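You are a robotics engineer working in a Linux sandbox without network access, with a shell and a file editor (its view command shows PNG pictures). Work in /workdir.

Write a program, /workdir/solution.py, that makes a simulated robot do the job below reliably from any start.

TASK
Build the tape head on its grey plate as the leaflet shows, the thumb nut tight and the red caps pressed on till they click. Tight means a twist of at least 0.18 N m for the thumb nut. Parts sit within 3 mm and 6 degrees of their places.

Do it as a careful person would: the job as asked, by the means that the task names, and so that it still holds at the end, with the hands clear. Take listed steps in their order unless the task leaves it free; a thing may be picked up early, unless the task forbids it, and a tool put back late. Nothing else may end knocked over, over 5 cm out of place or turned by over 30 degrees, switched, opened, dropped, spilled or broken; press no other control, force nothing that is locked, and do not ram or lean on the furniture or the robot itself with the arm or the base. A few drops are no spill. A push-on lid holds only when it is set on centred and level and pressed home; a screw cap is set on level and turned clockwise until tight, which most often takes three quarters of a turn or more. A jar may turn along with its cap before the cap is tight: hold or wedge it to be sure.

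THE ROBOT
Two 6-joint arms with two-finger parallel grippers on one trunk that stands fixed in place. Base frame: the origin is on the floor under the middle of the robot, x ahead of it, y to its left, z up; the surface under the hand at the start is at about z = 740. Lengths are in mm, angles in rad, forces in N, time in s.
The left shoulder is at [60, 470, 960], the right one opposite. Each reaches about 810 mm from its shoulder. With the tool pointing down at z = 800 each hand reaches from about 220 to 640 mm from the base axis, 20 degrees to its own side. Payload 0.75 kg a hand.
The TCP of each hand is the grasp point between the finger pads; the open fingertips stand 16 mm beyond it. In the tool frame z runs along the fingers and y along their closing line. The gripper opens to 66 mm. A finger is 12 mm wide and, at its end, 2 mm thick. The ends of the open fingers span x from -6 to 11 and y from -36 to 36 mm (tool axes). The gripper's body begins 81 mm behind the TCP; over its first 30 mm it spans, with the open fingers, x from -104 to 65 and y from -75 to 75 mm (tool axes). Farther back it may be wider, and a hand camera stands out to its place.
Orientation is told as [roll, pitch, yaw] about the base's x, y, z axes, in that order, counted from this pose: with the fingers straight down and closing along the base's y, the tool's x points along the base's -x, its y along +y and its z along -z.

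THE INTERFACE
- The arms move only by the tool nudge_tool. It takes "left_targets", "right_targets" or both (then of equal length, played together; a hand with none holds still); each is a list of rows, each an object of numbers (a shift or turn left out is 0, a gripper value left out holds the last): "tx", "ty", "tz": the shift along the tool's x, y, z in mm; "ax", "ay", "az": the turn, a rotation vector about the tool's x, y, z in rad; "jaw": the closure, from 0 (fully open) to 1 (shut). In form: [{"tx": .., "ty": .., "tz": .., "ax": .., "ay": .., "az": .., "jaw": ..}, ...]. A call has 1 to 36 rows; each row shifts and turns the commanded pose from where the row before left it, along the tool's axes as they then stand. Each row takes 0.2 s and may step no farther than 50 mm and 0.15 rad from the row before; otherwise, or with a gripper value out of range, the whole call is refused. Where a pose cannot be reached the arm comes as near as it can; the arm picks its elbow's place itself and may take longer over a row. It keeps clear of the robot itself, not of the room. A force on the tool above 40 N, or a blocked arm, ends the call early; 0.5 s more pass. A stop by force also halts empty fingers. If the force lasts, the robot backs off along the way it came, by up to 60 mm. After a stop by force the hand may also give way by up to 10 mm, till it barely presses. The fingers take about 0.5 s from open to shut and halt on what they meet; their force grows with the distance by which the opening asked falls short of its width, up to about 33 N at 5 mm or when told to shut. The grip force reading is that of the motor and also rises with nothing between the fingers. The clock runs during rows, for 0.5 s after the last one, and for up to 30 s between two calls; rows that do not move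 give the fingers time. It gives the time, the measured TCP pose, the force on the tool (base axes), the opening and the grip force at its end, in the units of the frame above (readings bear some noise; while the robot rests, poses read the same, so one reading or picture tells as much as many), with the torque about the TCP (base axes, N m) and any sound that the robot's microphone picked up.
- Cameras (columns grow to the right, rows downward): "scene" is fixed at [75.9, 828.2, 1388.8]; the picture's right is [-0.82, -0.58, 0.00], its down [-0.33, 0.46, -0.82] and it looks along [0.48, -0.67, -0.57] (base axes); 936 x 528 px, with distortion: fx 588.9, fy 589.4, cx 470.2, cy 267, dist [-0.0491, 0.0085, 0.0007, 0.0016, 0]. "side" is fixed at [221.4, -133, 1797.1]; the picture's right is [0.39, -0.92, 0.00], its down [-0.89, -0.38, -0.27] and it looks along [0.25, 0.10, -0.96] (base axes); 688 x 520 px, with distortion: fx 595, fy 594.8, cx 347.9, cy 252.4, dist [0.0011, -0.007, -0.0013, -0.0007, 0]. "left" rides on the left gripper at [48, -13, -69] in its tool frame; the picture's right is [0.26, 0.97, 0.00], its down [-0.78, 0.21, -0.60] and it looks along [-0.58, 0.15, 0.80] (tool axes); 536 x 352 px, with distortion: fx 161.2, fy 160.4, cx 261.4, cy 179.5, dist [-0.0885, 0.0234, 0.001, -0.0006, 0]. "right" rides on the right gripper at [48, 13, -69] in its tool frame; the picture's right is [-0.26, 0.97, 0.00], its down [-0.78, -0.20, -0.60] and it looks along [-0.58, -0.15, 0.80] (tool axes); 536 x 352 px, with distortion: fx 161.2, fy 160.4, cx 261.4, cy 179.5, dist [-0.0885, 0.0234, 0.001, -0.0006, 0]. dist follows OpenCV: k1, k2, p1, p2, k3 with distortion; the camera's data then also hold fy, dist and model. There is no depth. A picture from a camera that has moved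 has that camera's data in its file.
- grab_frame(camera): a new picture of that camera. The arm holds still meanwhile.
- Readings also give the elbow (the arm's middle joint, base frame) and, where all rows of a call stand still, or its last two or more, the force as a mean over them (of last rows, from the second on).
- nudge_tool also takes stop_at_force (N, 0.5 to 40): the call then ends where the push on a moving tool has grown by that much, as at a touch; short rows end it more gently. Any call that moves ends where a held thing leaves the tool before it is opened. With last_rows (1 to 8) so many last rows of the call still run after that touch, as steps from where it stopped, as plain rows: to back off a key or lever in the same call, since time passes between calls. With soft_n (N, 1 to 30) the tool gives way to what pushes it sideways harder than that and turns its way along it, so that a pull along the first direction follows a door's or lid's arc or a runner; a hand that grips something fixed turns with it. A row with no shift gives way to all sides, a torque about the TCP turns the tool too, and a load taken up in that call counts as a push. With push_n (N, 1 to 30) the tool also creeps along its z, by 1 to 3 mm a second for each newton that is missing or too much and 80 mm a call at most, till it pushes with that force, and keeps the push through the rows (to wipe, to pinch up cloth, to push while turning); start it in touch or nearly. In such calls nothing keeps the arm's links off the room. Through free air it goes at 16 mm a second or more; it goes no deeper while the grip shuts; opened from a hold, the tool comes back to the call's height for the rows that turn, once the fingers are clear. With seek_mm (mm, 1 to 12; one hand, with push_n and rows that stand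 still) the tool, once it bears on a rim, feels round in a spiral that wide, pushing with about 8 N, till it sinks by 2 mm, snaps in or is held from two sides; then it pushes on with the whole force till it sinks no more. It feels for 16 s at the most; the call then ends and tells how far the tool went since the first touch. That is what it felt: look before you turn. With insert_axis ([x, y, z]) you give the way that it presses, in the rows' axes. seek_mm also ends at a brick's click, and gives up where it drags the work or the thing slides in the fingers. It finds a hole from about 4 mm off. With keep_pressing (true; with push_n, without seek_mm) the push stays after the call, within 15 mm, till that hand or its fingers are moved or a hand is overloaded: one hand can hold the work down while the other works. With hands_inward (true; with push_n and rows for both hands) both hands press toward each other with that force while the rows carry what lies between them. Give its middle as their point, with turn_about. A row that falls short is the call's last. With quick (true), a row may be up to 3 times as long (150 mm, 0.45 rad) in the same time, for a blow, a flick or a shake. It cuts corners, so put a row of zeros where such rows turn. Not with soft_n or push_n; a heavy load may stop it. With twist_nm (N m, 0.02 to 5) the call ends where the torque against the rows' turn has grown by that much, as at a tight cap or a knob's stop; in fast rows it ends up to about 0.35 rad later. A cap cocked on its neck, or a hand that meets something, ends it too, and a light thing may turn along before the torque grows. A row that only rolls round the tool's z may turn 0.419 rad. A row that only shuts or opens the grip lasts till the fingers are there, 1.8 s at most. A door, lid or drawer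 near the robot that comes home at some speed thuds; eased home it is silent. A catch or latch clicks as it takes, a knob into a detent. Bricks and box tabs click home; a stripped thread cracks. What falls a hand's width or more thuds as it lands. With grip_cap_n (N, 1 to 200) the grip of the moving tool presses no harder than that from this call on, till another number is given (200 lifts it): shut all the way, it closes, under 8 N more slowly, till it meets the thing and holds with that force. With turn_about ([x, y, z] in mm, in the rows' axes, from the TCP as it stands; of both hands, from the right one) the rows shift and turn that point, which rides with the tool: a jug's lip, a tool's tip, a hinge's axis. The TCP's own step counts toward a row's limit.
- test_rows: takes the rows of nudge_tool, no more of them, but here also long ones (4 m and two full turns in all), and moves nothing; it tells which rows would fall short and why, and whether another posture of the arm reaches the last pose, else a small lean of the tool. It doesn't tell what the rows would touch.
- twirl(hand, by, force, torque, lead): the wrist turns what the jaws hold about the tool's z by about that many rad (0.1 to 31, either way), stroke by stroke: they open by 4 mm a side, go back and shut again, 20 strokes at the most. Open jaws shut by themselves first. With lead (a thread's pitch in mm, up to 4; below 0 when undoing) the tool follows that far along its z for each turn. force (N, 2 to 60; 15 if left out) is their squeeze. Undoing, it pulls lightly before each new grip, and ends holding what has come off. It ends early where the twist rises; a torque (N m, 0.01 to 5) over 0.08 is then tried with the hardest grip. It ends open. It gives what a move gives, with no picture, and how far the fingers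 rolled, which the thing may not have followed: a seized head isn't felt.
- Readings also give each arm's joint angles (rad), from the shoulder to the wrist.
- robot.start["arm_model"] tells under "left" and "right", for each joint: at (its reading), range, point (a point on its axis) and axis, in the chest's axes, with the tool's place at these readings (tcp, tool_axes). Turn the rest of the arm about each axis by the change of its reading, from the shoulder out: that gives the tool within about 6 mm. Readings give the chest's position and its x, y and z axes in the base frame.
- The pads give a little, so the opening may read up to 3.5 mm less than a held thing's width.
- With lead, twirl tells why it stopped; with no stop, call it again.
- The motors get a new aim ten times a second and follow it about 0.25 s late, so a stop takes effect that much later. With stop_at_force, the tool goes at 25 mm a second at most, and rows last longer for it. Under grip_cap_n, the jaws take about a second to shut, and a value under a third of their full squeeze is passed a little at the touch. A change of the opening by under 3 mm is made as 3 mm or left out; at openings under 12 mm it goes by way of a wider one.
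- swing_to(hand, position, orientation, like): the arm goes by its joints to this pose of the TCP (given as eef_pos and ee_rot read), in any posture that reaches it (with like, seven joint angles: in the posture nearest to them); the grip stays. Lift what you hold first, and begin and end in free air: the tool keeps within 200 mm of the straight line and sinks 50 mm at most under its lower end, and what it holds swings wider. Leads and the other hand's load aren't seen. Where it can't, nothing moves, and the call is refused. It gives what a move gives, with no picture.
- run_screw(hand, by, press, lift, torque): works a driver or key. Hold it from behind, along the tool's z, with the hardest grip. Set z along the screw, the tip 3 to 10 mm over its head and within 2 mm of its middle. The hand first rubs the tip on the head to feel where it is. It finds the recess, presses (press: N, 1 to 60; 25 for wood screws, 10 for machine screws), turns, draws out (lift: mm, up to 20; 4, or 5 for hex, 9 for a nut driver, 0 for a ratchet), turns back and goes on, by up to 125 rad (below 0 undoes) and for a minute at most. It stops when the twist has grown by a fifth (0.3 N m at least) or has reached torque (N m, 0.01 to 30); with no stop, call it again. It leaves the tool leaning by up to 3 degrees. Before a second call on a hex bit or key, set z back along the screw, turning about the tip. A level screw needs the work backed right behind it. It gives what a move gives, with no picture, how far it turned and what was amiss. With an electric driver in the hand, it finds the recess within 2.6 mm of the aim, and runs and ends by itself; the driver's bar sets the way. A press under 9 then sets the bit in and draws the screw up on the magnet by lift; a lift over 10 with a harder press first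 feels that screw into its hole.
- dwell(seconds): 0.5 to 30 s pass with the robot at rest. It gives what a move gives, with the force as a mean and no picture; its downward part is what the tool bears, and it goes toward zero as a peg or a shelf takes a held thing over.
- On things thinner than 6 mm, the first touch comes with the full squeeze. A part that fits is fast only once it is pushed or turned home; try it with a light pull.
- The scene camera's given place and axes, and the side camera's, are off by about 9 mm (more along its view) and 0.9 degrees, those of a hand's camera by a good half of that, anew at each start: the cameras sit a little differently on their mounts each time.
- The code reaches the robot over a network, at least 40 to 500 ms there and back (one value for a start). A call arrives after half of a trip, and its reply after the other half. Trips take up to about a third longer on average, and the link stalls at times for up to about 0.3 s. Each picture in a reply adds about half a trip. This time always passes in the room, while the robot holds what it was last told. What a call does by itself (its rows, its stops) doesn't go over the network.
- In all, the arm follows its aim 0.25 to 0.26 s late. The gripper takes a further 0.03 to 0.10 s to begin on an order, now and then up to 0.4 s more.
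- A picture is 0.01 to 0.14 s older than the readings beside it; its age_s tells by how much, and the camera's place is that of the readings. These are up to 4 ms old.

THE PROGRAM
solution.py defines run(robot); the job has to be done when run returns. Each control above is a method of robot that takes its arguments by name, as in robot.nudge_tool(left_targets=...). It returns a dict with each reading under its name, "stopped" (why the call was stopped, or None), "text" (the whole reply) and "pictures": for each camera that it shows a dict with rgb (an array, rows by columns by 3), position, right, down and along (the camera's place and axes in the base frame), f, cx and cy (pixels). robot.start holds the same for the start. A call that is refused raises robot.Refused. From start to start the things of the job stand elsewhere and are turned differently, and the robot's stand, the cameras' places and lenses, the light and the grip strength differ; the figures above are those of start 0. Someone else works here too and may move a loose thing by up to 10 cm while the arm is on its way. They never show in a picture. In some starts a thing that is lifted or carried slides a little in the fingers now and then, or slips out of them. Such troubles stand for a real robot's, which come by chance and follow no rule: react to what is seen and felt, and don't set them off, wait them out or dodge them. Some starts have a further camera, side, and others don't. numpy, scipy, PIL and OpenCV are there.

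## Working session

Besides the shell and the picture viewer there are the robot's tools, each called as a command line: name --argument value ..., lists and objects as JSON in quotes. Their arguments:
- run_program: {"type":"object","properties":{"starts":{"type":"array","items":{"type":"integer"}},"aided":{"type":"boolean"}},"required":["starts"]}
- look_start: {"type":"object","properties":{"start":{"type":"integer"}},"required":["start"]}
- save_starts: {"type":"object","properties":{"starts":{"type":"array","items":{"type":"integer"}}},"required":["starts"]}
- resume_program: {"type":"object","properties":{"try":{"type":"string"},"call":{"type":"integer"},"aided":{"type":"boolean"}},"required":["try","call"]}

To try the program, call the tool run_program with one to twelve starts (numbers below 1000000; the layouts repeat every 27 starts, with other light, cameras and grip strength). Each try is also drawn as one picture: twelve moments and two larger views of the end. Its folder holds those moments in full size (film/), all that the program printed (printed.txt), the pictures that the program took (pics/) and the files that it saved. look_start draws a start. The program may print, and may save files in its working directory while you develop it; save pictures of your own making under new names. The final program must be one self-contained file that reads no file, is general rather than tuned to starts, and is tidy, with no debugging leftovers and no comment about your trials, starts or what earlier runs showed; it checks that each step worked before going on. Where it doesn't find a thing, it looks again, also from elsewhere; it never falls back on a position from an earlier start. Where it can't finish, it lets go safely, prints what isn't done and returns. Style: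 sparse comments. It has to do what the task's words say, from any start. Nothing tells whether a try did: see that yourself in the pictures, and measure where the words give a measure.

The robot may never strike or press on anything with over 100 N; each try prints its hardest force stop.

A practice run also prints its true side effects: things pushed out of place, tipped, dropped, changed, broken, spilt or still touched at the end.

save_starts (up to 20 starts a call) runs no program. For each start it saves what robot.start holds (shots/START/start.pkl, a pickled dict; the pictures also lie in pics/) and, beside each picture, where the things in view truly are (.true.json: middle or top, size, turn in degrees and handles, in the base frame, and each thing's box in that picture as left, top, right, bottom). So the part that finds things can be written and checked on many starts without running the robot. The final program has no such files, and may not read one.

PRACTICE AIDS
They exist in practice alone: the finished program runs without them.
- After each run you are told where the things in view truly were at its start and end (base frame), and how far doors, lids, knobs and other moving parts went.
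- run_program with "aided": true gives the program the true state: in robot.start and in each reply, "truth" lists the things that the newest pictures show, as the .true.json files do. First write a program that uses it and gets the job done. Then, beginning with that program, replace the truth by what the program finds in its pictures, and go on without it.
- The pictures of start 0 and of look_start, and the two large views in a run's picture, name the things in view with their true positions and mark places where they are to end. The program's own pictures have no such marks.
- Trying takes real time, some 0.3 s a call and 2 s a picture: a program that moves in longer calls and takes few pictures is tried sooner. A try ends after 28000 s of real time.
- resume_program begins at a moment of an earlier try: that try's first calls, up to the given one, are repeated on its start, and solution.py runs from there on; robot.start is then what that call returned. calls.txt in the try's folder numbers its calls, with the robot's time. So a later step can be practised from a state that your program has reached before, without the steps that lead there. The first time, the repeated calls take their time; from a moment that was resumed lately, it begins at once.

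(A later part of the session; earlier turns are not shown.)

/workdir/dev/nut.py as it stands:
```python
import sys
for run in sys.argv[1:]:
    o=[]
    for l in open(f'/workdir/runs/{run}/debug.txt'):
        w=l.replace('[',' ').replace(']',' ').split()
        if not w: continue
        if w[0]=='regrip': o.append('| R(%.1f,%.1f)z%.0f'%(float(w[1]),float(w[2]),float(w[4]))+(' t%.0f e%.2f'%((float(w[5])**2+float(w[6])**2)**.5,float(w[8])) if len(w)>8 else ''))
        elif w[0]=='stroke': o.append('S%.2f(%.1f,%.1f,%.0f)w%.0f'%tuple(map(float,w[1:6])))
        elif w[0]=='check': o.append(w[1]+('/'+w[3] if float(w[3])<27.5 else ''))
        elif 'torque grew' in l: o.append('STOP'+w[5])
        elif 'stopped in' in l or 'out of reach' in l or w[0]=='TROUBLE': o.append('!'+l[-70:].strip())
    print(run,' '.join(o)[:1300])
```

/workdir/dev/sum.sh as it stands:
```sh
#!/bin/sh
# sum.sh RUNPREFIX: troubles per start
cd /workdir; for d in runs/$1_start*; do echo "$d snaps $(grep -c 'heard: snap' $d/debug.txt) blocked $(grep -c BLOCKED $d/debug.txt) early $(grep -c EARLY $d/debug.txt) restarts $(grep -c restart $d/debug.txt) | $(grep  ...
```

run_program --starts '[200,210,172,173,174,175,176,177,178,179,180,181]' --aided true

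```text
start 200: the program ran to its end; ended at 1269 s after 849 calls; force stops 2, the hardest at 40 N; side effects: none; picture: runs/036_start200/film.png
truly, at the start (base frame, mm): brake ring middle [411.0, 214.0, 745.0], turned -165.0 degrees; reel hub middle [492.0, 365.0, 757.0], turned -74.0 degrees; amber tape roll middle [666.0, 418.0, 755.0], turned 32.0 degrees; clamp disc middle [633.0, -227.0, 748.0], turned -91.0 degrees; spacer sleeve middle [557.0, -103.0, 746.0], turned -75.0 degrees; guide roller middle [512.0, -256.0, 759.0], turned 144.0 degrees; pinch roller middle [397.0, 11.0, 759.0], turned 103.0 degrees; guide roller middle [417.0, -294.0, 759.0], turned 18.0 degrees; felt wiper middle [494.0, -319.0, 763.0], turned 11.0 degrees; thumb nut middle [460.0, -175.0, 748.0], turned -48.0 degrees; retaining cap middle [516.0, -89.0, 747.0], turned 6.0 degrees; retaining cap middle [710.0, -167.0, 747.0], turned -119.0 degrees; retaining cap middle [636.0, -339.0, 747.0], turned -15.0 degrees; red plug middle [319.0, -434.0, 746.0], turned -90.0 degrees; red lead middle [433.0, -450.0, 743.0]; red plug middle [319.0, -466.0, 746.0], turned -90.0 degrees
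truly, at the end (base frame, mm): brake ring middle [514.0, 143.0, 759.0], turned 169.0 degrees; reel hub middle [514.0, 143.0, 781.0], turned -89.0 degrees; amber tape roll middle [514.0, 144.0, 783.0], turned 8.0 degrees; clamp disc middle [514.0, 144.0, 806.0], turned -76.0 degrees; spacer sleeve middle [514.0, 143.0, 820.0], turned -18.0 degrees; guide roller middle [566.0, 61.0, 783.0], turned -159.0 degrees; pinch roller middle [491.0, 28.0, 783.0], turned 94.0 degrees; guide roller middle [568.0, -9.0, 783.0], turned 83.0 degrees; felt wiper middle [494.0, -23.0, 777.0], turned 97.0 degrees; thumb nut middle [514.0, 144.0, 834.0], turned 19.0 degrees; retaining cap middle [491.0, 28.0, 810.0], turned -10.0 degrees; retaining cap middle [568.0, -9.0, 810.0], turned -137.0 degrees; retaining cap middle [566.0, 61.0, 810.0], turned 28.0 degrees; red plug middle [319.0, -434.0, 746.0], turned -90.0 degrees; red plug middle [319.0, -466.0, 746.0], turned -90.0 degrees; purple plug middle [319.0, -499.0, 746.0], turned -90.0 degrees
[]

start 210: the program ran to its end; ended at 1026 s after 661 calls; force stops 0; side effects: none; picture: runs/036_start210/film.png
truly, at the start (base frame, mm): brake ring middle [311.0, 175.0, 745.0], turned 102.0 degrees; reel hub middle [386.0, 314.0, 757.0], turned 47.0 degrees; amber tape roll middle [572.0, 435.0, 755.0], turned -63.0 degrees; clamp disc middle [573.0, -235.0, 748.0], turned 44.0 degrees; spacer sleeve middle [454.0, -251.0, 746.0], turned -150.0 degrees; guide roller middle [352.0, -295.0, 759.0], turned 168.0 degrees; pinch roller middle [418.0, -121.0, 759.0], turned -5.0 degrees; guide roller middle [308.0, -163.0, 759.0], turned 165.0 degrees; felt wiper middle [581.0, -331.0, 763.0], turned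 167.0 degrees; thumb nut middle [518.0, -341.0, 748.0], turned -127.0 degrees; retaining cap middle [288.0, -86.0, 747.0], turned -42.0 degrees; retaining cap middle [316.0, 115.0, 747.0], turned -83.0 degrees; retaining cap middle [295.0, 69.0, 747.0], turned -40.0 degrees; tape head plate middle [435.0, 78.0, 789.0], turned -90.0 degrees; leaflet middle [598.0, 58.0, 883.0], turned -91.0 degrees; red lead middle [333.0, -450.0, 743.0]
truly, at the end (base frame, mm): brake ring middle [435.0, 138.0, 759.0], turned 111.0 degrees; reel hub middle [435.0, 138.0, 781.0], turned 31.0 degrees; amber tape roll middle [435.0, 137.0, 783.0], turned -74.0 degrees; clamp disc middle [435.0, 138.0, 806.0], turned 104.0 degrees; spacer sleeve middle [435.0, 138.0, 820.0], turned -146.0 degrees; guide roller middle [477.0, 50.0, 783.0], turned -130.0 degrees; pinch roller middle [399.0, 26.0, 783.0], turned 15.0 degrees; guide roller middle [471.0, -20.0, 783.0], turned -151.0 degrees; felt wiper middle [395.0, -25.0, 777.0], turned -90.0 degrees; thumb nut middle [435.0, 138.0, 834.0], turned -91.0 degrees; retaining cap middle [477.0, 50.0, 810.0], turned -11.0 degrees; retaining cap middle [471.0, -20.0, 810.0], turned -99.0 degrees; retaining cap middle [399.0, 26.0, 810.0], turned -52.0 degrees; red plug middle [219.0, -434.0, 746.0], turned -90.0 degrees; red plug middle [219.0, -466.0, 746.0], turned -90.0 degrees; red lead middle [333.0, -450.0, 743.0]
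[]

start 172: the program ran to its end; ended at 1041 s after 649 calls; force stops 0; side effects: none; picture: runs/036_start172/film.png
truly, at the start (base frame, mm): brake ring middle [580.0, 355.0, 745.0], turned -121.0 degrees; reel hub middle [365.0, 326.0, 757.0], turned 2.0 degrees; amber tape roll middle [566.0, 478.0, 755.0], turned 53.0 degrees; clamp disc middle [423.0, -222.0, 748.0], turned 174.0 degrees; spacer sleeve middle [521.0, -255.0, 746.0], turned 166.0 degrees; guide roller middle [351.0, -325.0, 759.0], turned -158.0 degrees; pinch roller middle [305.0, 55.0, 759.0], turned 28.0 degrees; guide roller middle [324.0, -243.0, 759.0], turned -179.0 degrees; felt wiper middle [409.0, -125.0, 763.0], turned -37.0 degrees; thumb nut middle [422.0, -359.0, 748.0], turned 148.0 degrees; retaining cap middle [343.0, -115.0, 747.0], turned -61.0 degrees; retaining cap middle [454.0, -86.0, 747.0], turned -152.0 degrees; retaining cap middle [613.0, -316.0, 747.0], turned 8.0 degrees; tape head plate middle [435.0, 78.0, 789.0], turned -90.0 degrees; leaflet middle [592.0, 86.0, 883.0], turned -90.0 degrees; red lead middle [333.0, -450.0, 743.0]
truly, at the end (base frame, mm): brake ring middle [435.0, 138.0, 759.0], turned 177.0 degrees; reel hub middle [435.0, 138.0, 781.0], turned -15.0 degrees; amber tape roll middle [434.0, 138.0, 783.0], turned 71.0 degrees; clamp disc middle [435.0, 138.0, 806.0], turned 141.0 degrees; spacer sleeve middle [435.0, 138.0, 820.0], turned -112.0 degrees; guide roller middle [471.0, -20.0, 783.0], turned -90.0 degrees; pinch roller middle [399.0, 26.0, 783.0], turned 34.0 degrees; guide roller middle [477.0, 50.0, 783.0], turned -114.0 degrees; felt wiper middle [395.0, -25.0, 777.0], turned -90.0 degrees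; thumb nut middle [435.0, 138.0, 834.0], turned -175.0 degrees; retaining cap middle [399.0, 26.0, 810.0], turned -22.0 degrees; retaining cap middle [471.0, -20.0, 810.0], turned -174.0 degrees; retaining cap middle [477.0, 50.0, 810.0], turned 79.0 degrees; red plug middle [219.0, -434.0, 746.0], turned -90.0 degrees; red plug middle [219.0, -466.0, 746.0], turned -90.0 degrees; red lead middle [333.0, -450.0, 743.0]
[]

start 173: the program ran to its end; ended at 1255 s after 824 calls; force stops 1, the hardest at 40 N; side effects: none; picture: runs/036_start173/film.png
truly, at the start (base frame, mm): brake ring middle [411.0, 214.0, 745.0], turned -165.0 degrees; reel hub middle [492.0, 365.0, 757.0], turned -74.0 degrees; amber tape roll middle [666.0, 418.0, 755.0], turned 32.0 degrees; clamp disc middle [633.0, -227.0, 748.0], turned -91.0 degrees; spacer sleeve middle [557.0, -103.0, 746.0], turned -75.0 degrees; guide roller middle [512.0, -256.0, 759.0], turned 144.0 degrees; pinch roller middle [397.0, 11.0, 759.0], turned 103.0 degrees; guide roller middle [417.0, -294.0, 759.0], turned 18.0 degrees; felt wiper middle [494.0, -319.0, 763.0], turned 11.0 degrees; thumb nut middle [460.0, -175.0, 748.0], turned -48.0 degrees; retaining cap middle [516.0, -89.0, 747.0], turned 6.0 degrees; retaining cap middle [710.0, -167.0, 747.0], turned -119.0 degrees; retaining cap middle [636.0, -339.0, 747.0], turned -15.0 degrees; tape head plate middle [535.0, 78.0, 789.0], turned -90.0 degrees; red plug middle [319.0, -434.0, 746.0], turned -90.0 degrees; red lead middle [433.0, -450.0, 743.0]
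truly, at the end (base frame, mm): brake ring middle [533.0, 141.0, 759.0], turned 152.0 degrees; reel hub middle [533.0, 141.0, 781.0], turned -96.0 degrees; amber tape roll middle [534.0, 141.0, 783.0], turned -16.0 degrees; clamp disc middle [532.0, 141.0, 806.0], turned -34.0 degrees; spacer sleeve middle [533.0, 140.0, 820.0], turned -6.0 degrees; guide roller middle [576.0, 54.0, 783.0], turned -165.0 degrees; pinch roller middle [498.0, 29.0, 783.0], turned 94.0 degrees; guide roller middle [571.0, -17.0, 783.0], turned 86.0 degrees; felt wiper middle [495.0, -23.0, 777.0], turned 91.0 degrees; thumb nut middle [533.0, 141.0, 834.0], turned 9.0 degrees; retaining cap middle [576.0, 53.0, 810.0], turned 11.0 degrees; retaining cap middle [571.0, -17.0, 810.0], turned -134.0 degrees; retaining cap middle [498.0, 28.0, 810.0], turned 53.0 degrees; red plug middle [319.0, -434.0, 746.0], turned -90.0 degrees; red plug middle [319.0, -466.0, 746.0], turned -90.0 degrees; purple plug middle [319.0, -499.0, 746.0], turned -90.0 degrees
[]

start 174: the program ran to its end; ended at 1006 s after 612 calls; force stops 0; side effects: none; picture: runs/036_start174/film.png
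truly, at the start (base frame, mm): brake ring middle [331.0, 470.0, 745.0], turned 55.0 degrees; reel hub middle [382.0, 324.0, 757.0], turned -74.0 degrees; amber tape roll middle [560.0, 366.0, 755.0], turned 75.0 degrees; clamp disc middle [557.0, -286.0, 748.0], turned -148.0 degrees; spacer sleeve middle [442.0, -345.0, 746.0], turned 23.0 degrees; guide roller middle [308.0, 29.0, 759.0], turned -40.0 degrees; pinch roller middle [316.0, -214.0, 759.0], turned -158.0 degrees; guide roller middle [339.0, -281.0, 759.0], turned 131.0 degrees; felt wiper middle [433.0, -147.0, 763.0], turned 97.0 degrees; thumb nut middle [448.0, -106.0, 748.0], turned 91.0 degrees; retaining cap middle [330.0, -33.0, 747.0], turned 43.0 degrees; retaining cap middle [290.0, -116.0, 747.0], turned 82.0 degrees; retaining cap middle [340.0, -119.0, 747.0], turned 136.0 degrees; tape head plate middle [435.0, 78.0, 789.0], turned -90.0 degrees; leaflet middle [602.0, 39.0, 883.0], turned -91.0 degrees
truly, at the end (base frame, mm): brake ring middle [435.0, 138.0, 759.0], turned 15.0 degrees; reel hub middle [435.0, 138.0, 781.0], turned -90.0 degrees; amber tape roll middle [436.0, 138.0, 783.0], turned 26.0 degrees; clamp disc middle [434.0, 138.0, 806.0], turned -157.0 degrees; spacer sleeve middle [435.0, 138.0, 820.0], turned 28.0 degrees; guide roller middle [477.0, 50.0, 783.0], turned -9.0 degrees; pinch roller middle [399.0, 26.0, 783.0], turned 167.0 degrees; guide roller middle [471.0, -20.0, 783.0], turned 98.0 degrees; felt wiper middle [395.0, -25.0, 777.0], turned 90.0 degrees; thumb nut middle [435.0, 138.0, 834.0], turned 104.0 degrees; retaining cap middle [399.0, 26.0, 810.0], turned 60.0 degrees; retaining cap middle [477.0, 50.0, 810.0], turned 122.0 degrees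; retaining cap middle [471.0, -20.0, 810.0], turned 148.0 degrees; red plug middle [219.0, -434.0, 746.0], turned -90.0 degrees; red lead middle [333.0, -450.0, 743.0]; red plug middle [219.0, -466.0, 746.0], turned -90.0 degrees
[]

start 175: the program ran to its end; ended at 1360 s after 748 calls; force stops 0; side effects: none; picture: runs/036_start175/film.png
truly, at the start (base frame, mm): brake ring middle [370.0, 441.0, 745.0], turned 161.0 degrees; reel hub middle [416.0, 294.0, 757.0], turned 20.0 degrees; amber tape roll middle [622.0, 466.0, 755.0], turned -67.0 degrees; clamp disc middle [667.0, -263.0, 748.0], turned -12.0 degrees; spacer sleeve middle [507.0, -230.0, 746.0], turned 6.0 degrees; guide roller middle [552.0, -213.0, 759.0], turned -25.0 degrees; pinch roller middle [365.0, 26.0, 759.0], turned 118.0 degrees; guide roller middle [383.0, -249.0, 759.0], turned -127.0 degrees; felt wiper middle [688.0, -169.0, 763.0], turned 130.0 degrees; thumb nut middle [366.0, -186.0, 748.0], turned -61.0 degrees; retaining cap middle [367.0, 83.0, 747.0], turned -126.0 degrees; retaining cap middle [475.0, -284.0, 747.0], turned -104.0 degrees; retaining cap middle [403.0, -102.0, 747.0], turned -100.0 degrees; tape head plate middle [485.0, 78.0, 789.0], turned -90.0 degrees; leaflet middle [654.0, 86.0, 883.0], turned -89.0 degrees; red plug middle [269.0, -434.0, 746.0], turned -90.0 degrees
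truly, at the end (base frame, mm): brake ring middle [485.0, 138.0, 759.0], turned 126.0 degrees; reel hub middle [485.0, 138.0, 781.0], turned 9.0 degrees; amber tape roll middle [485.0, 139.0, 783.0], turned -128.0 degrees; clamp disc middle [485.0, 138.0, 806.0], turned 8.0 degrees; spacer sleeve middle [485.0, 138.0, 820.0], turned 69.0 degrees; guide roller middle [527.0, 50.0, 783.0], turned -28.0 degrees; pinch roller middle [449.0, 26.0, 783.0], turned 133.0 degrees; guide roller middle [521.0, -20.0, 783.0], turned -163.0 degrees; felt wiper middle [445.0, -25.0, 777.0], turned 90.0 degrees; thumb nut middle [485.0, 138.0, 834.0], turned -56.0 degrees; retaining cap middle [449.0, 26.0, 810.0], turned -125.0 degrees; retaining cap middle [521.0, -20.0, 810.0], turned -127.0 degrees; retaining cap middle [527.0, 50.0, 810.0], turned -66.0 degrees; red plug middle [269.0, -434.0, 746.0], turned -90.0 degrees; red plug middle [269.0, -466.0, 746.0], turned -90.0 degrees; purple plug middle [269.0, -499.0, 746.0], turned -90.0 degrees
[]

start 176: the program ran to its end; ended at 948 s after 588 calls; force stops 0; side effects: none; picture: runs/036_start176/film.png
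truly, at the start (base frame, mm): brake ring middle [346.0, 444.0, 745.0], turned 29.0 degrees; reel hub middle [378.0, 318.0, 757.0], turned 82.0 degrees; amber tape roll middle [609.0, 423.0, 755.0], turned 53.0 degrees; clamp disc middle [542.0, -322.0, 748.0], turned -32.0 degrees; spacer sleeve middle [408.0, -260.0, 746.0], turned 170.0 degrees; guide roller middle [433.0, -171.0, 759.0], turned 23.0 degrees; pinch roller middle [321.0, -110.0, 759.0], turned 61.0 degrees; guide roller middle [312.0, 116.0, 759.0], turned 92.0 degrees; felt wiper middle [294.0, -231.0, 763.0], turned -42.0 degrees; thumb nut middle [380.0, -114.0, 748.0], turned -52.0 degrees; retaining cap middle [519.0, -217.0, 747.0], turned -163.0 degrees; retaining cap middle [646.0, -249.0, 747.0], turned 78.0 degrees; retaining cap middle [368.0, -192.0, 747.0], turned 9.0 degrees; tape head plate middle [435.0, 78.0, 789.0], turned -90.0 degrees; leaflet middle [611.0, 78.0, 883.0], turned -90.0 degrees; red plug middle [219.0, -434.0, 746.0], turned -90.0 degrees
truly, at the end (base frame, mm): brake ring middle [435.0, 138.0, 759.0], turned -8.0 degrees; reel hub middle [435.0, 138.0, 781.0], turned 66.0 degrees; amber tape roll middle [435.0, 138.0, 783.0], turned 49.0 degrees; clamp disc middle [435.0, 138.0, 806.0], turned 53.0 degrees; spacer sleeve middle [435.0, 138.0, 820.0], turned 163.0 degrees; guide roller middle [471.0, -20.0, 783.0], turned 6.0 degrees; pinch roller middle [399.0, 26.0, 783.0], turned 107.0 degrees; guide roller middle [477.0, 50.0, 783.0], turned 84.0 degrees; felt wiper middle [395.0, -25.0, 777.0], turned -90.0 degrees; thumb nut middle [435.0, 138.0, 834.0], turned -60.0 degrees; retaining cap middle [399.0, 26.0, 810.0], turned -145.0 degrees; retaining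 cap middle [477.0, 50.0, 810.0], turned 155.0 degrees; retaining cap middle [471.0, -20.0, 810.0], turned -11.0 degrees; red plug middle [219.0, -434.0, 746.0], turned -90.0 degrees; red plug middle [219.0, -466.0, 746.0], turned -90.0 degrees; red lead middle [333.0, -450.0, 743.0]
[]

start 177: the program ran to its end; ended at 978 s after 617 calls; force stops 0; side effects: none; picture: runs/036_start177/film.png
truly, at the start (base frame, mm): brake ring middle [473.0, 275.0, 745.0], turned 14.0 degrees; reel hub middle [348.0, 313.0, 757.0], turned -1.0 degrees; amber tape roll middle [544.0, 388.0, 755.0], turned -2.0 degrees; clamp disc middle [471.0, -265.0, 748.0], turned 170.0 degrees; spacer sleeve middle [471.0, -91.0, 746.0], turned 147.0 degrees; guide roller middle [474.0, -158.0, 759.0], turned 49.0 degrees; pinch roller middle [318.0, -97.0, 759.0], turned 90.0 degrees; guide roller middle [327.0, -46.0, 759.0], turned 61.0 degrees; felt wiper middle [303.0, -282.0, 763.0], turned -158.0 degrees; thumb nut middle [324.0, -162.0, 748.0], turned 180.0 degrees; retaining cap middle [273.0, 127.0, 747.0], turned -29.0 degrees; retaining cap middle [309.0, 18.0, 747.0], turned 60.0 degrees; retaining cap middle [648.0, -257.0, 747.0], turned -26.0 degrees; tape head plate middle [435.0, 78.0, 789.0], turned -90.0 degrees; leaflet middle [610.0, 90.0, 883.0], turned -90.0 degrees; red plug middle [219.0, -434.0, 746.0], turned -90.0 degrees
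truly, at the end (base frame, mm): brake ring middle [435.0, 138.0, 759.0], turned -53.0 degrees; reel hub middle [435.0, 138.0, 781.0], turned -15.0 degrees; amber tape roll middle [436.0, 138.0, 783.0], turned -34.0 degrees; clamp disc middle [435.0, 138.0, 806.0], turned 167.0 degrees; spacer sleeve middle [435.0, 138.0, 820.0], turned 160.0 degrees; guide roller middle [471.0, -20.0, 783.0], turned 51.0 degrees; pinch roller middle [399.0, 26.0, 783.0], turned 103.0 degrees; guide roller middle [477.0, 50.0, 783.0], turned 96.0 degrees; felt wiper middle [395.0, -25.0, 777.0], turned -90.0 degrees; thumb nut middle [435.0, 138.0, 834.0], turned -178.0 degrees; retaining cap middle [477.0, 50.0, 810.0], turned -33.0 degrees; retaining cap middle [399.0, 26.0, 810.0], turned 85.0 degrees; retaining cap middle [471.0, -20.0, 810.0], turned 70.0 degrees; red plug middle [219.0, -434.0, 746.0], turned -90.0 degrees; red lead middle [333.0, -450.0, 743.0]; red plug middle [219.0, -466.0, 746.0], turned -90.0 degrees
[]

start 178: the program ran to its end; ended at 944 s after 635 calls; force stops 0; side effects: none; picture: runs/036_start178/film.png
truly, at the start (base frame, mm): brake ring middle [334.0, 474.0, 745.0], turned -14.0 degrees; reel hub middle [356.0, 308.0, 757.0], turned 13.0 degrees; amber tape roll middle [537.0, 431.0, 755.0], turned 45.0 degrees; clamp disc middle [597.0, -218.0, 748.0], turned -128.0 degrees; spacer sleeve middle [486.0, -94.0, 746.0], turned 164.0 degrees; guide roller middle [305.0, -216.0, 759.0], turned 151.0 degrees; pinch roller middle [331.0, -108.0, 759.0], turned 113.0 degrees; guide roller middle [395.0, -141.0, 759.0], turned 168.0 degrees; felt wiper middle [425.0, -221.0, 763.0], turned 41.0 degrees; thumb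 nut middle [496.0, -235.0, 748.0], turned 56.0 degrees; retaining cap middle [313.0, 103.0, 747.0], turned 25.0 degrees; retaining cap middle [325.0, -29.0, 747.0], turned 46.0 degrees; retaining cap middle [502.0, -337.0, 747.0], turned 134.0 degrees; tape head plate middle [435.0, 78.0, 789.0], turned -90.0 degrees; leaflet middle [605.0, 94.0, 883.0], turned -87.0 degrees; red lead middle [333.0, -450.0, 743.0]
truly, at the end (base frame, mm): brake ring middle [435.0, 138.0, 759.0], turned -57.0 degrees; reel hub middle [435.0, 138.0, 781.0], turned -20.0 degrees; amber tape roll middle [436.0, 138.0, 783.0], turned 5.0 degrees; clamp disc middle [435.0, 138.0, 806.0], turned -138.0 degrees; spacer sleeve middle [435.0, 138.0, 820.0], turned 135.0 degrees; guide roller middle [471.0, -20.0, 783.0], turned 104.0 degrees; pinch roller middle [399.0, 26.0, 783.0], turned 68.0 degrees; guide roller middle [477.0, 50.0, 783.0], turned -132.0 degrees; felt wiper middle [395.0, -25.0, 777.0], turned 90.0 degrees; thumb nut middle [435.0, 138.0, 834.0], turned 70.0 degrees; retaining cap middle [477.0, 50.0, 810.0], turned 18.0 degrees; retaining cap middle [399.0, 26.0, 810.0], turned 63.0 degrees; retaining cap middle [471.0, -20.0, 810.0], turned 140.0 degrees; red plug middle [219.0, -434.0, 746.0], turned -90.0 degrees; red lead middle [333.0, -450.0, 743.0]; red plug middle [219.0, -466.0, 746.0], turned -90.0 degrees
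[]

start 179: the program ran to its end; ended at 916 s after 607 calls; force stops 0; side effects: none; picture: runs/036_start179/film.png
truly, at the start (base frame, mm): brake ring middle [469.0, 279.0, 745.0], turned -85.0 degrees; reel hub middle [331.0, 318.0, 757.0], turned 166.0 degrees; amber tape roll middle [550.0, 521.0, 755.0], turned 40.0 degrees; clamp disc middle [617.0, -274.0, 748.0], turned -97.0 degrees; spacer sleeve middle [429.0, -171.0, 746.0], turned 122.0 degrees; guide roller middle [301.0, 58.0, 759.0], turned 156.0 degrees; pinch roller middle [490.0, -251.0, 759.0], turned -170.0 degrees; guide roller middle [480.0, -324.0, 759.0], turned -139.0 degrees; felt wiper middle [285.0, -84.0, 763.0], turned 146.0 degrees; thumb nut middle [351.0, -319.0, 748.0], turned -94.0 degrees; retaining cap middle [306.0, 153.0, 747.0], turned 137.0 degrees; retaining cap middle [617.0, -169.0, 747.0], turned -118.0 degrees; retaining cap middle [361.0, -162.0, 747.0], turned -172.0 degrees; tape head plate middle [435.0, 78.0, 789.0], turned -90.0 degrees; leaflet middle [613.0, 87.0, 883.0], turned -89.0 degrees; red lead middle [333.0, -450.0, 743.0]
truly, at the end (base frame, mm): brake ring middle [435.0, 138.0, 759.0], turned -152.0 degrees; reel hub middle [435.0, 138.0, 781.0], turned 153.0 degrees; amber tape roll middle [436.0, 138.0, 783.0], turned -12.0 degrees; clamp disc middle [435.0, 138.0, 806.0], turned -93.0 degrees; spacer sleeve middle [435.0, 138.0, 820.0], turned 177.0 degrees; guide roller middle [477.0, 50.0, 783.0], turned 179.0 degrees; pinch roller middle [399.0, 26.0, 783.0], turned -112.0 degrees; guide roller middle [471.0, -20.0, 783.0], turned -77.0 degrees; felt wiper middle [395.0, -25.0, 777.0], turned 90.0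 degrees; thumb nut middle [435.0, 138.0, 834.0], turned -74.0 degrees; retaining cap middle [399.0, 26.0, 810.0], turned 137.0 degrees; retaining cap middle [471.0, -20.0, 810.0], turned -158.0 degrees; retaining cap middle [477.0, 50.0, 810.0], turned 158.0 degrees; red plug middle [219.0, -434.0, 746.0], turned -90.0 degrees; red plug middle [219.0, -466.0, 746.0], turned -90.0 degrees; red lead middle [333.0, -450.0, 743.0]
[]

start 180: the program ran to its end; ended at 1131 s after 728 calls; force stops 0; side effects: none; picture: runs/036_start180/film.png
truly, at the start (base frame, mm): brake ring middle [347.0, 450.0, 745.0], turned 174.0 degrees; reel hub middle [404.0, 304.0, 757.0], turned 46.0 degrees; amber tape roll middle [582.0, 415.0, 755.0], turned 108.0 degrees; clamp disc middle [655.0, -295.0, 748.0], turned 6.0 degrees; spacer sleeve middle [517.0, -124.0, 746.0], turned 59.0 degrees; guide roller middle [424.0, -207.0, 759.0], turned 119.0 degrees; pinch roller middle [363.0, -260.0, 759.0], turned -47.0 degrees; guide roller middle [373.0, 41.0, 759.0], turned 10.0 degrees; felt wiper middle [448.0, -153.0, 763.0], turned -114.0 degrees; thumb nut middle [341.0, -134.0, 748.0], turned -66.0 degrees; retaining cap middle [532.0, -180.0, 747.0], turned -143.0 degrees; retaining cap middle [348.0, -3.0, 747.0], turned 153.0 degrees; retaining cap middle [419.0, -294.0, 747.0], turned -116.0 degrees; tape head plate middle [485.0, 78.0, 789.0], turned -90.0 degrees; red lead middle [383.0, -450.0, 743.0]; red plug middle [269.0, -434.0, 746.0], turned -90.0 degrees
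truly, at the end (base frame, mm): brake ring middle [485.0, 138.0, 759.0], turned 97.0 degrees; reel hub middle [485.0, 138.0, 781.0], turned 35.0 degrees; amber tape roll middle [485.0, 138.0, 783.0], turned 84.0 degrees; clamp disc middle [485.0, 138.0, 806.0], turned 84.0 degrees; spacer sleeve middle [485.0, 138.0, 820.0], turned 94.0 degrees; guide roller middle [521.0, -20.0, 783.0], turned 174.0 degrees; pinch roller middle [449.0, 26.0, 783.0], turned 16.0 degrees; guide roller middle [527.0, 50.0, 783.0], turned 39.0 degrees; felt wiper middle [445.0, -25.0, 777.0], turned -90.0 degrees; thumb nut middle [485.0, 138.0, 834.0], turned -67.0 degrees; retaining cap middle [521.0, -20.0, 810.0], turned -165.0 degrees; retaining cap middle [449.0, 26.0, 810.0], turned 155.0 degrees; retaining cap middle [527.0, 50.0, 810.0], turned -119.0 degrees; red plug middle [269.0, -434.0, 746.0], turned -90.0 degrees; red plug middle [269.0, -466.0, 746.0], turned -90.0 degrees; purple plug middle [269.0, -499.0, 746.0], turned -90.0 degrees
[]

start 181: the program ran to its end; ended at 870 s after 589 calls; force stops 0; side effects: none; picture: runs/036_start181/film.png
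truly, at the start (base frame, mm): brake ring middle [341.0, 447.0, 745.0], turned -86.0 degrees; reel hub middle [383.0, 318.0, 757.0], turned 144.0 degrees; amber tape roll middle [582.0, 445.0, 755.0], turned 178.0 degrees; clamp disc middle [547.0, -268.0, 748.0], turned 87.0 degrees; spacer sleeve middle [397.0, -273.0, 746.0], turned 54.0 degrees; guide roller middle [327.0, -118.0, 759.0], turned 49.0 degrees; pinch roller middle [302.0, 149.0, 759.0], turned -163.0 degrees; guide roller middle [312.0, 70.0, 759.0], turned 29.0 degrees; felt wiper middle [340.0, -255.0, 763.0], turned -137.0 degrees; thumb nut middle [642.0, -330.0, 748.0], turned 109.0 degrees; retaining cap middle [375.0, -183.0, 747.0], turned 140.0 degrees; retaining cap middle [287.0, 21.0, 747.0], turned -88.0 degrees; retaining cap middle [329.0, -319.0, 747.0], turned -9.0 degrees; tape head plate middle [435.0, 78.0, 789.0], turned -90.0 degrees; leaflet middle [602.0, 86.0, 883.0], turned -90.0 degrees
truly, at the end (base frame, mm): brake ring middle [435.0, 138.0, 759.0], turned -122.0 degrees; reel hub middle [435.0, 138.0, 781.0], turned 128.0 degrees; amber tape roll middle [434.0, 137.0, 783.0], turned 148.0 degrees; clamp disc middle [435.0, 138.0, 806.0], turned 89.0 degrees; spacer sleeve middle [435.0, 138.0, 820.0], turned 37.0 degrees; guide roller middle [471.0, -20.0, 783.0], turned 47.0 degrees; pinch roller middle [399.0, 26.0, 783.0], turned -162.0 degrees; guide roller middle [477.0, 50.0, 783.0], turned 58.0 degrees; felt wiper middle [395.0, -25.0, 777.0], turned -90.0 degrees; thumb nut middle [435.0, 138.0, 834.0], turned 128.0 degrees; retaining cap middle [471.0, -20.0, 810.0], turned -155.0 degrees; retaining cap middle [399.0, 26.0, 810.0], turned -69.0 degrees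; retaining cap middle [477.0, 50.0, 810.0], turned -24.0 degrees; red plug middle [219.0, -434.0, 746.0], turned -90.0 degrees; red plug middle [219.0, -466.0, 746.0], turned -90.0 degrees; red lead middle [333.0, -450.0, 743.0]
[]
```

```bash
cd /workdir; sh dev/sum.sh 036 | cut -c1-420; python3 dev/nut.py 036_start200 036_start173 | fold -w 220; grep -n 'CHECKPOINT.*nut\|CHECKPOINT.*pinch' runs/036_start{200,173}/debug.txt
```

```text
runs/036_start172 snaps 3 blocked 1 early 2 restarts 0 | TROUBLE Retry('it is not seen in its place');TUMBLED brake ring [474.38 159.85  24.8 ] tilt 0.45;TUMBLED brake ring [319.31 -29.65  -1.02] tilt 0.02;TROUBLE Retry('it is not where it was');
runs/036_start173 snaps 3 blocked 4 early 1 restarts 0 | 
runs/036_start174 snaps 3 blocked 1 early 1 restarts 0 | 
runs/036_start175 snaps 3 blocked 2 early 1 restarts 0 | TROUBLE Stopped('stopped in row 4 (left hand): the held thing left the;TUMBLED tape roll [614.41 469.78  -0.05] tilt 0.01;TUMBLED tape roll [615.05 470.34   0.31] tilt 0.00;TROUBLE Stopped('stopped in row 5 (right hand): the held thing left th;TUMBLED thumb nut [ 365.05 -190.84    0.6 ] tilt 0.26;TUMBLED thumb nut [ 361.35 -192.7    -0.76] tilt 0.05;TUMBLED thu
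runs/036_start176 snaps 3 blocked 1 early 0 restarts 0 | TROUBLE Retry('it is not where it was');
runs/036_start177 snaps 3 blocked 0 early 1 restarts 0 | 
runs/036_start178 snaps 3 blocked 1 early 1 restarts 0 | TROUBLE Retry('it is not where it was');TROUBLE Stopped('stopped in row 6 (left hand): the held thing left the;TUMBLED pinch roller [ 317.09 -118.3    -0.03] tilt 0.00;TUMBLED pinch roller [ 317.55 -118.27   -0.46] tilt 0.00;
runs/036_start179 snaps 3 blocked 0 early 2 restarts 0 | 
runs/036_start180 snaps 3 blocked 1 early 0 restarts 0 | TROUBLE Retry('it is not where it was');TROUBLE Stopped('the hand does not get to its place');TROUBLE Stopped('the hand does not get to its place');
runs/036_start181 snaps 3 blocked 0 early 0 restarts 0 | 
runs/036_start200 snaps 3 blocked 3 early 0 restarts 1 | TROUBLE Retry('it is not where it was');TROUBLE Stopped('the hand does not get to its place');TROUBLE Stopped('the hand does not get to its place');TROUBLE Stopped('stopped in row 7 (left hand): the force on the tool p;TROUBLE Stopped('stopped in row 4 (left hand): the force on the tool p;TROUBLE Stopped('the hand does not get to its place');
runs/036_start210 snaps 3 blocked 3 early 2 restarts 0 | 
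036_start200 !TROUBLE Retry('it is not where it was') !TROUBLE Stopped('the hand does not get to its place') !TROUBLE Stopped('the hand does not get to its place') !are from after the stop); the commanded pose is now the
 measured one !re from after the stop); the commanded pose is now the measured one') !are from after the stop); the commanded pose is now the measured one !are from after the stop); the commanded pose is now the measured
 one !re from after the stop); the commanded pose is now the measured one') !are from after the stop); the commanded pose is now the measured one | R(0.4,-0.4)z92 t3 e0.65 S0.03(1.0,-0.0,14)w28 | R(-0.1,-0.3)z92 t1 e0.66
 S0.03(0.5,-0.3,14)w29 | R(1.5,0.4)z91 t5 e0.65 S0.02(0.2,0.0,17)w29 | R(0.4,0.3)z91 t2 e0.67 S0.03(0.3,-0.4,14)w29 | R(-0.1,0.7)z89 t10 e0.66 S0.03(-0.1,-0.4,11)w28 | R(0.1,0.2)z89 t1 e0.66 S0.07(0.0,-0.7,15)w29 | R(-1.
1,1.8)z88 t5 e0.68 S0.04(-1.9,-0.9,11)w29 | R(-1.1,1.2)z87 t7 e0.68 S0.09(-2.0,-0.5,14)w28 | R(0.2,-0.4)z86 t1 e0.67 STOP2, | R(-0.3,0.3)z86 t1 e0.68 0.31 0.34 0.42 0.47 !TROUBLE Stopped('the hand does not get to its pla
ce')
036_start173 | R(-1.5,1.0)z92 t13 e0.44 S0.03(-5.6,0.3,9)w26 | R(-0.3,-0.0)z92 t5 e0.43 S0.02(1.4,1.5,13)w28 | R(-0.1,0.6)z92 t3 e0.45 S0.05(-0.2,1.1,14)w28 | R(-0.1,-0.1)z92 t1 e0.44 S0.05(0.9,1.6,15)w28 | R(0.8,-0.4)z9
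2 t4 e0.43 S0.06(2.5,2.0,16)w28 | R(-0.6,0.8)z92 t3 e0.45 S0.03(-0.7,1.0,10)w28 | R(1.7,0.5)z92 t4 e0.42 S0.03(2.5,2.2,16)w28 | R(0.0,-0.4)z91 t5 e0.45 S0.05(1.1,2.1,12)w28 | R(1.8,-1.0)z90 t14 e0.45 !are from after the 
stop); the commanded pose is now the measured one | R(0.2,-0.4)z90 t2 e0.46 0.18 0.21 0.06 0.14 0.17 0.22 0.29 0.30 | R(0.2,0.4)z90 t3 e0.47 STOP1, | R(-0.1,0.2)z85 t7 e0.50 0.25 0.43 0.45 0.51
runs/036_start200/debug.txt:200:CHECKPOINT 279 thumb nut t 439.1 393.1
runs/036_start200/debug.txt:385:CHECKPOINT 484 pinch roller t 741.7 484.5
runs/036_start173/debug.txt:210:CHECKPOINT 280 thumb nut t 460.4 413.9
runs/036_start173/debug.txt:319:CHECKPOINT 460 pinch roller t 734.8 506.5
```

```bash
cd /workdir; sed -n 200,330p runs/036_start200/debug.txt | grep -v '^   try\|^   load\|^     held\|score' | cut -c1-230
```

```text
CHECKPOINT 279 thumb nut t 439.1 393.1
PLAN thumb nut 3.4 right 0.45 False -0.17161690855906064 (array([425.2,  70. ]), np.float64(0.0)) 0.9761566525633393
283 look right [-0.15  0.23  0.18  1.68 -0.68 -0.14] plate:75/0.81 leaflet:18/1.00 wall:5/1.00 roller:8/1.00 nut:33/1.00 wiper:35/0.91 roller:75/0.95 cap:41/0.96 cap:16/0.90
286 look right [-0.13  0.32 -0.48 -2.71  0.23 -0.4 ] plate:31/0.51 wall:0/0.00 roller:4/0.78 nut:33/0.97 roller:78/0.74 cap:26/0.80 cap:3/0.03 cap:14/0.69
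293 look right [ 0.   -0.24  0.11  0.52  1.43 -0.13] plate:49/0.76 wall:0/0.00 nut:25/0.93 wiper:22/0.81 roller:78/0.92 cap:42/0.88
295 look right [-0.11 -0.25 -0.    2.95 -2.1  -2.19] plate:168/0.74 leaflet:23/1.00 wall:0/0.00 roller:93/0.86 hub:13/0.47 nut:25/1.00 sleeve:11/0.92 roll:25/0.84 disc:11/0.82
302 look right [-0.2   0.06  0.   -0.92  0.44  1.39] plate:214/0.71 leaflet:26/1.00 wall:0/0.00 roller:60/0.98 hub:16/0.40 nut:34/1.00 sleeve:8/0.61 roll:28/0.83 disc:16/0.85
PLAN thumb nut 0.3 left 0.15 False -2.1032718169028723 None -0.6057931544655375
306 look left [ 0.18 -0.38  0.08  1.07 -0.42 -2.46] plate:142/0.76 leaflet:21/0.31 wall:4/0.84 roller:28/0.98 roller:23/1.00 hub:29/0.63 nut:38/1.00 roll:30/0.96 wiper:22/0.73 cap:22/0.99 cap:10/0.84 cap:4/0.00 disc:0/0.00
309 look left [-0.09 -0.08  0.25  1.03 -0.99 -1.61] plate:153/0.63 leaflet:18/0.09 wall:0/0.00 roller:27/0.99 roller:27/0.97 hub:17/0.00 nut:37/0.97 roll:17/0.93 wiper:29/0.73 cap:18/0.94 cap:9/0.83
317 look left [ 0.11 -0.16  0.02  0.35 -0.37 -0.41] plate:90/0.84 leaflet:18/0.09 wall:0/0.00 hub:23/0.00 nut:30/0.84 roll:22/1.00 cap:19/0.95 cap:10/0.80 cap:2/0.00 disc:0/0.00
319 look left [ 0.02  0.47  0.08  0.76 -1.43  0.99] plate:110/0.97 leaflet:35/0.98 wall:6/1.00 roller:24/1.00 hub:52/0.87 nut:30/0.84 sleeve:22/1.00 roll:90/0.62 disc:79/1.00
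323 look left [ 0.07 -0.07 -0.07  0.45 -0.41  0.14] plate:95/0.96 leaflet:37/0.98 wall:5/1.00 roller:14/1.00 hub:49/0.95 nut:30/0.84 sleeve:6/0.60 roll:88/0.66 disc:74/0.98
TROUBLE Stopped('the hand does not get to its place')
Mishap with the thumb nut: the hand does not get to its place
330 look left [ 0.11 -0.09 -0.39  0.58 -0.64 -0.56] plate:105/0.94 leaflet:40/0.99 wall:5/1.00 roller:15/1.00 hub:49/0.93 nut:30/0.84 sleeve:34/1.00 roll:90/0.65 cap:7/1.00 disc:81/1.00
332 look left [ 0.39  0.5  -0.19 -0.93 -0.59 -0.01] plate:50/0.67 leaflet:13/1.00 nut:30/0.92
339 look left [-0.08  0.   -0.21 -1.46 -0.28  1.36] plate:70/0.94 leaflet:80/0.99 hub:16/0.68 nut:37/1.00 roll:20/0.79
PLAN thumb nut 0.9 left 0.15 False 0.0010241371244690267 None -0.6059656605871299
342 look left [-0.11  0.05 -0.11 -0.88 -0.49 -0.14] plate:72/0.98 leaflet:80/0.99 hub:19/0.85 nut:37/1.00 roll:20/0.85
345 look left [ 0.15  0.17 -0.07 -0.69 -0.37  0.11] plate:52/0.64 leaflet:50/1.00 hub:8/0.64 nut:37/1.00 roll:25/0.64
350 look left [ 0.05  0.18 -0.06 -0.41  0.05 -0.34] plate:46/0.60 leaflet:13/1.00 nut:28/0.83
352 look left [ 0.33 -0.06  0.28  0.04 -0.73  0.97] plate:105/0.98 leaflet:33/0.98 wall:5/1.00 roller:41/0.97 hub:53/0.98 nut:28/0.83 sleeve:16/1.00 roll:85/0.89 disc:74/1.00
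356 look left [-0.02  0.05 -0.02 -0.16 -0.74 -0.03] plate:93/0.98 leaflet:36/0.98 roller:23/1.00 hub:49/0.98 nut:28/0.87 sleeve:4/1.00 roll:88/0.72 disc:72/1.00
aligned [0.33 0.44 0.18]
97.5 [-0.19  0.38 -0.34] [-3.8  3.   2.1]
92.5 [0.04 0.42 0.33] [-9.9  8.1  2.3]
91.0 [0.44 0.31 1.35] [ 3.4 -2.9 10.1]
368 look left [-0.01 -0.38 -0.27 -0.07 -2.02 -3.09] plate:179/0.96 leaflet:63/0.71 wall:2/0.85 roller:20/1.00 hub:52/0.96 nut:37/0.87 roll:102/0.76 wiper:20/0.79 roller:20/0.99 cap:18/0.98 cap:10/0.82 disc:104/0.82
seated [ 0.14 -0.03  0.22  0.41  0.56 -0.  ] 37 0.87
372 look left [ 0.22  0.3  -0.02 -0.58 -1.41 -2.33] plate:66/0.91 leaflet:21/1.00 roller:92/0.97 hub:20/0.65 nut:48/0.93 roll:79/0.68 disc:82/1.00
TROUBLE Stopped('the hand does not get to its place')
Mishap with the thumb nut: the hand does not get to its place
380 look left [ 0.03  0.58  0.29 -1.89  0.18 -0.34] plate:43/0.27 leaflet:20/1.00 roller:41/0.97 hub:23/0.00 nut:29/0.04 roll:90/0.21 disc:77/0.19
   <381 nudge_tool> stops so far: 1, the hardest at 40 N | stopped in row 7 (left hand): the force on the tool passed its limit at 40 N (the readings are from after the stop); the commanded pose is now the measured one
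TROUBLE Stopped('stopped in row 7 (left hand): the force on the tool passed its limit at 40 N (the readings are from after the stop); the commanded pose is now the measured one')
Mishap with the thumb nut: stopped in row 7 (left hand): the force on the tool passed its limit at 40 N (the readings are from after the stop); the commanded pose is now the measured one
   <382 swing_to> stops so far: 1, the hardest at 40 N
   <383 nudge_tool> stops so far: 2, the hardest at 40 N | stopped in row 4 (left hand): the force on the tool passed its limit at 40 N (the readings are from after the stop); the commanded pose is now the measured one
TROUBLE Stopped('stopped in row 4 (left hand): the force on the tool passed its limit at 40 N (the readings are from after the stop); the commanded pose is now the measured one')
Mishap with the thumb nut: stopped in row 4 (left hand): the force on the tool passed its limit at 40 N (the readings are from after the stop); the commanded pose is now the measured one
   <384 swing_to> stops so far: 2, the hardest at 40 N
   <385 nudge_tool> stops so far: 2, the hardest at 40 N
   restart 0.12 0.87
386 look left [ 0.14  0.1  -0.11 -1.09  0.73  0.79] plate:48/0.89 leaflet:22/1.00 wall:1/0.31 hub:29/0.84 nut:44/0.81 roll:87/0.83 disc:91/1.00
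   <387 nudge_tool> stops so far: 2, the hardest at 40 N
   <388 nudge_tool> stops so far: 2, the hardest at 40 N
   <389 nudge_tool> stops so far: 2, the hardest at 40 N
390 look left [ 0.35 -0.2   0.04  0.87  0.73 -2.43] plate:54/0.94 leaflet:21/1.00 roller:51/0.93 hub:31/0.86 nut:38/0.88 roll:81/0.83 disc:78/0.95
   <391 nudge_tool> stops so far: 2, the hardest at 40 N
   <392 nudge_tool> stops so far: 2, the hardest at 40 N
   <393 nudge_tool> stops so far: 2, the hardest at 40 N
   <394 nudge_tool> stops so far: 2, the hardest at 40 N
regrip [ 0.39 -0.37 -0.16] 92.3911356720062 [-2.05 -2.01  0.81] 0.6528287260781638
   <395 nudge_tool> stops so far: 2, the hardest at 40 N
   <396 nudge_tool> stops so far: 2, the hardest at 40 N
stroke 0.03315033875548548 [ 1.01 -0.02 14.1 ] 28.2 [ 2.1 -1.6 -0.9]
   <397 nudge_tool> stops so far: 2, the hardest at 40 N
   <398 nudge_tool> stops so far: 2, the hardest at 40 N
399 look left [-0.06 -0.12 -0.34  0.83  0.25 -1.28] plate:45/0.95 leaflet:21/1.00 roller:42/0.97 hub:28/0.91 nut:38/0.66 roll:71/0.78 disc:65/0.98
   <400 nudge_tool> stops so far: 2, the hardest at 40 N
   <401 nudge_tool> stops so far: 2, the hardest at 40 N
regrip [-0.08 -0.32 -0.08] 92.05989398407996 [1.28 0.2  2.75] 0.6647196251674257
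   <402 nudge_tool> stops so far: 2, the hardest at 40 N
   <403 nudge_tool> stops so far: 2, the hardest at 40 N
stroke 0.0347074902834703 [ 0.51 -0.34 13.5 ] 28.6 [-1.4  0.6  3.5]
   <404 nudge_tool> stops so far: 2, the hardest at 40 N
   <405 nudge_tool> stops so far: 2, the hardest at 40 N
406 look left [-0.24 -0.09  0.2   0.09 -0.05 -1.18] plate:42/0.95 leaflet:20/1.00 roller:37/0.97 hub:28/0.91 nut:38/0.59 roll:67/0.75 disc:66/0.98
   <407 nudge_tool> stops so far: 2, the hardest at 40 N
   <408 nudge_tool> stops so far: 2, the hardest at 40 N
   <409 nudge_tool> stops so far: 2, the hardest at 40 N
   <410 nudge_tool> stops so far: 2, the hardest at 40 N
   <411 nudge_tool> stops so far: 2, the hardest at 40 N
   <412 nudge_tool> stops so far: 2, the hardest at 40 N
regrip [1.49 0.36 2.56] 91.33659539572578 [-0.72  4.67 -1.  ] 0.6549382727746994
   <413 nudge_tool> stops so far: 2, the hardest at 40 N
   <414 nudge_tool> stops so far: 2, the hardest at 40 N
stroke 0.019260730524840685 [ 0.22  0.02 16.88] 29.1 [-0.2 -0.5 -1.2]
   <415 nudge_tool> stops so far: 2, the hardest at 40 N
   <416 nudge_tool> stops so far: 2, the hardest at 40 N
417 look left [ 0.03  0.01 -0.29 -0.    0.86 -1.31] plate:45/0.95 leaflet:21/1.00 roller:45/1.00 hub:26/0.95 nut:38/0.22 roll:77/0.80 disc:70/0.98
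   <418 nudge_tool> stops so far: 2, the hardest at 40 N
   <419 nudge_tool> stops so far: 2, the hardest at 40 N
   <420 nudge_tool> stops so far: 2, the hardest at 40 N
regrip [ 0.41  0.35 -0.5 ] 91.38197347024985 [ 2.08 -0.81  0.66] 0.665265312589697
   <421 nudge_tool> stops so far: 2, the hardest at 40 N
   <422 nudge_tool> stops so far: 2, the hardest at 40 N
stroke 0.03056884672449339 [ 0.3  -0.42 13.71] 28.6 [-12.7   8.2   0.2]
   <423 nudge_tool> stops so far: 2, the hardest at 40 N
   <424 nudge_tool> stops so far: 2, the hardest at 40 N
425 look left [ 0.14 -0.02  0.06  0.68  0.32 -0.91] plate:44/0.98 leaflet:20/1.00 roller:42/0.94 hub:28/0.91 nut:38/0.72 roll:69/0.72 disc:66/1.00
   <426 nudge_tool> stops so far: 2, the hardest at 40 N
   <427 nudge_tool> stops so far: 2, the hardest at 40 N
   <428 nudge_tool> stops so far: 2, the hardest at 40 N
   <429 nudge_tool> stops so far: 2, the hardest at 40 N
   <430 nudge_tool> stops so far: 2, the hardest at 40 N
   <431 nudge_tool> stops so far: 2, the hardest at 40 N
regrip [-0.1   0.67 -2.63] 89.49724028767456 [-8.14 -5.01  0.28] 0.6561071337332501
   <432 nudge_tool> stops so far: 2, the hardest at 40 N
   <433 nudge_tool> stops so far: 2, the hardest at 40 N
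stroke 0.031023678895016456 [-0.07 -0.37 11.39] 28.2 [-11.3   7.    0.8]
   <434 nudge_tool> stops so far: 2, the hardest at 40 N
   <435 nudge_tool> stops so far: 2, the hardest at 40 N
436 look left [-0.29  0.08  0.2   0.51 -0.25 -0.8 ] plate:41/0.91 leaflet:19/1.00 roller:32/1.00 hub:25/0.95 nut:40/0.67 roll:71/0.76 disc:66/0.98
   <437 nudge_tool> stops so far: 2, the hardest at 40 N
   <438 nudge_tool> stops so far: 2, the hardest at 40 N
regrip [0.08 0.2  0.69] 88.54447444278854 [ 0.75 -1.    1.05] 0.6644385013166032
   <439 nudge_tool> stops so far: 2, the hardest at 40 N
   <440 nudge_tool> stops so far: 2, the hardest at 40 N
stroke 0.06749321418181344 [ 0.03 -0.72 14.67] 28.7 [-7.   4.6  0.1]
```

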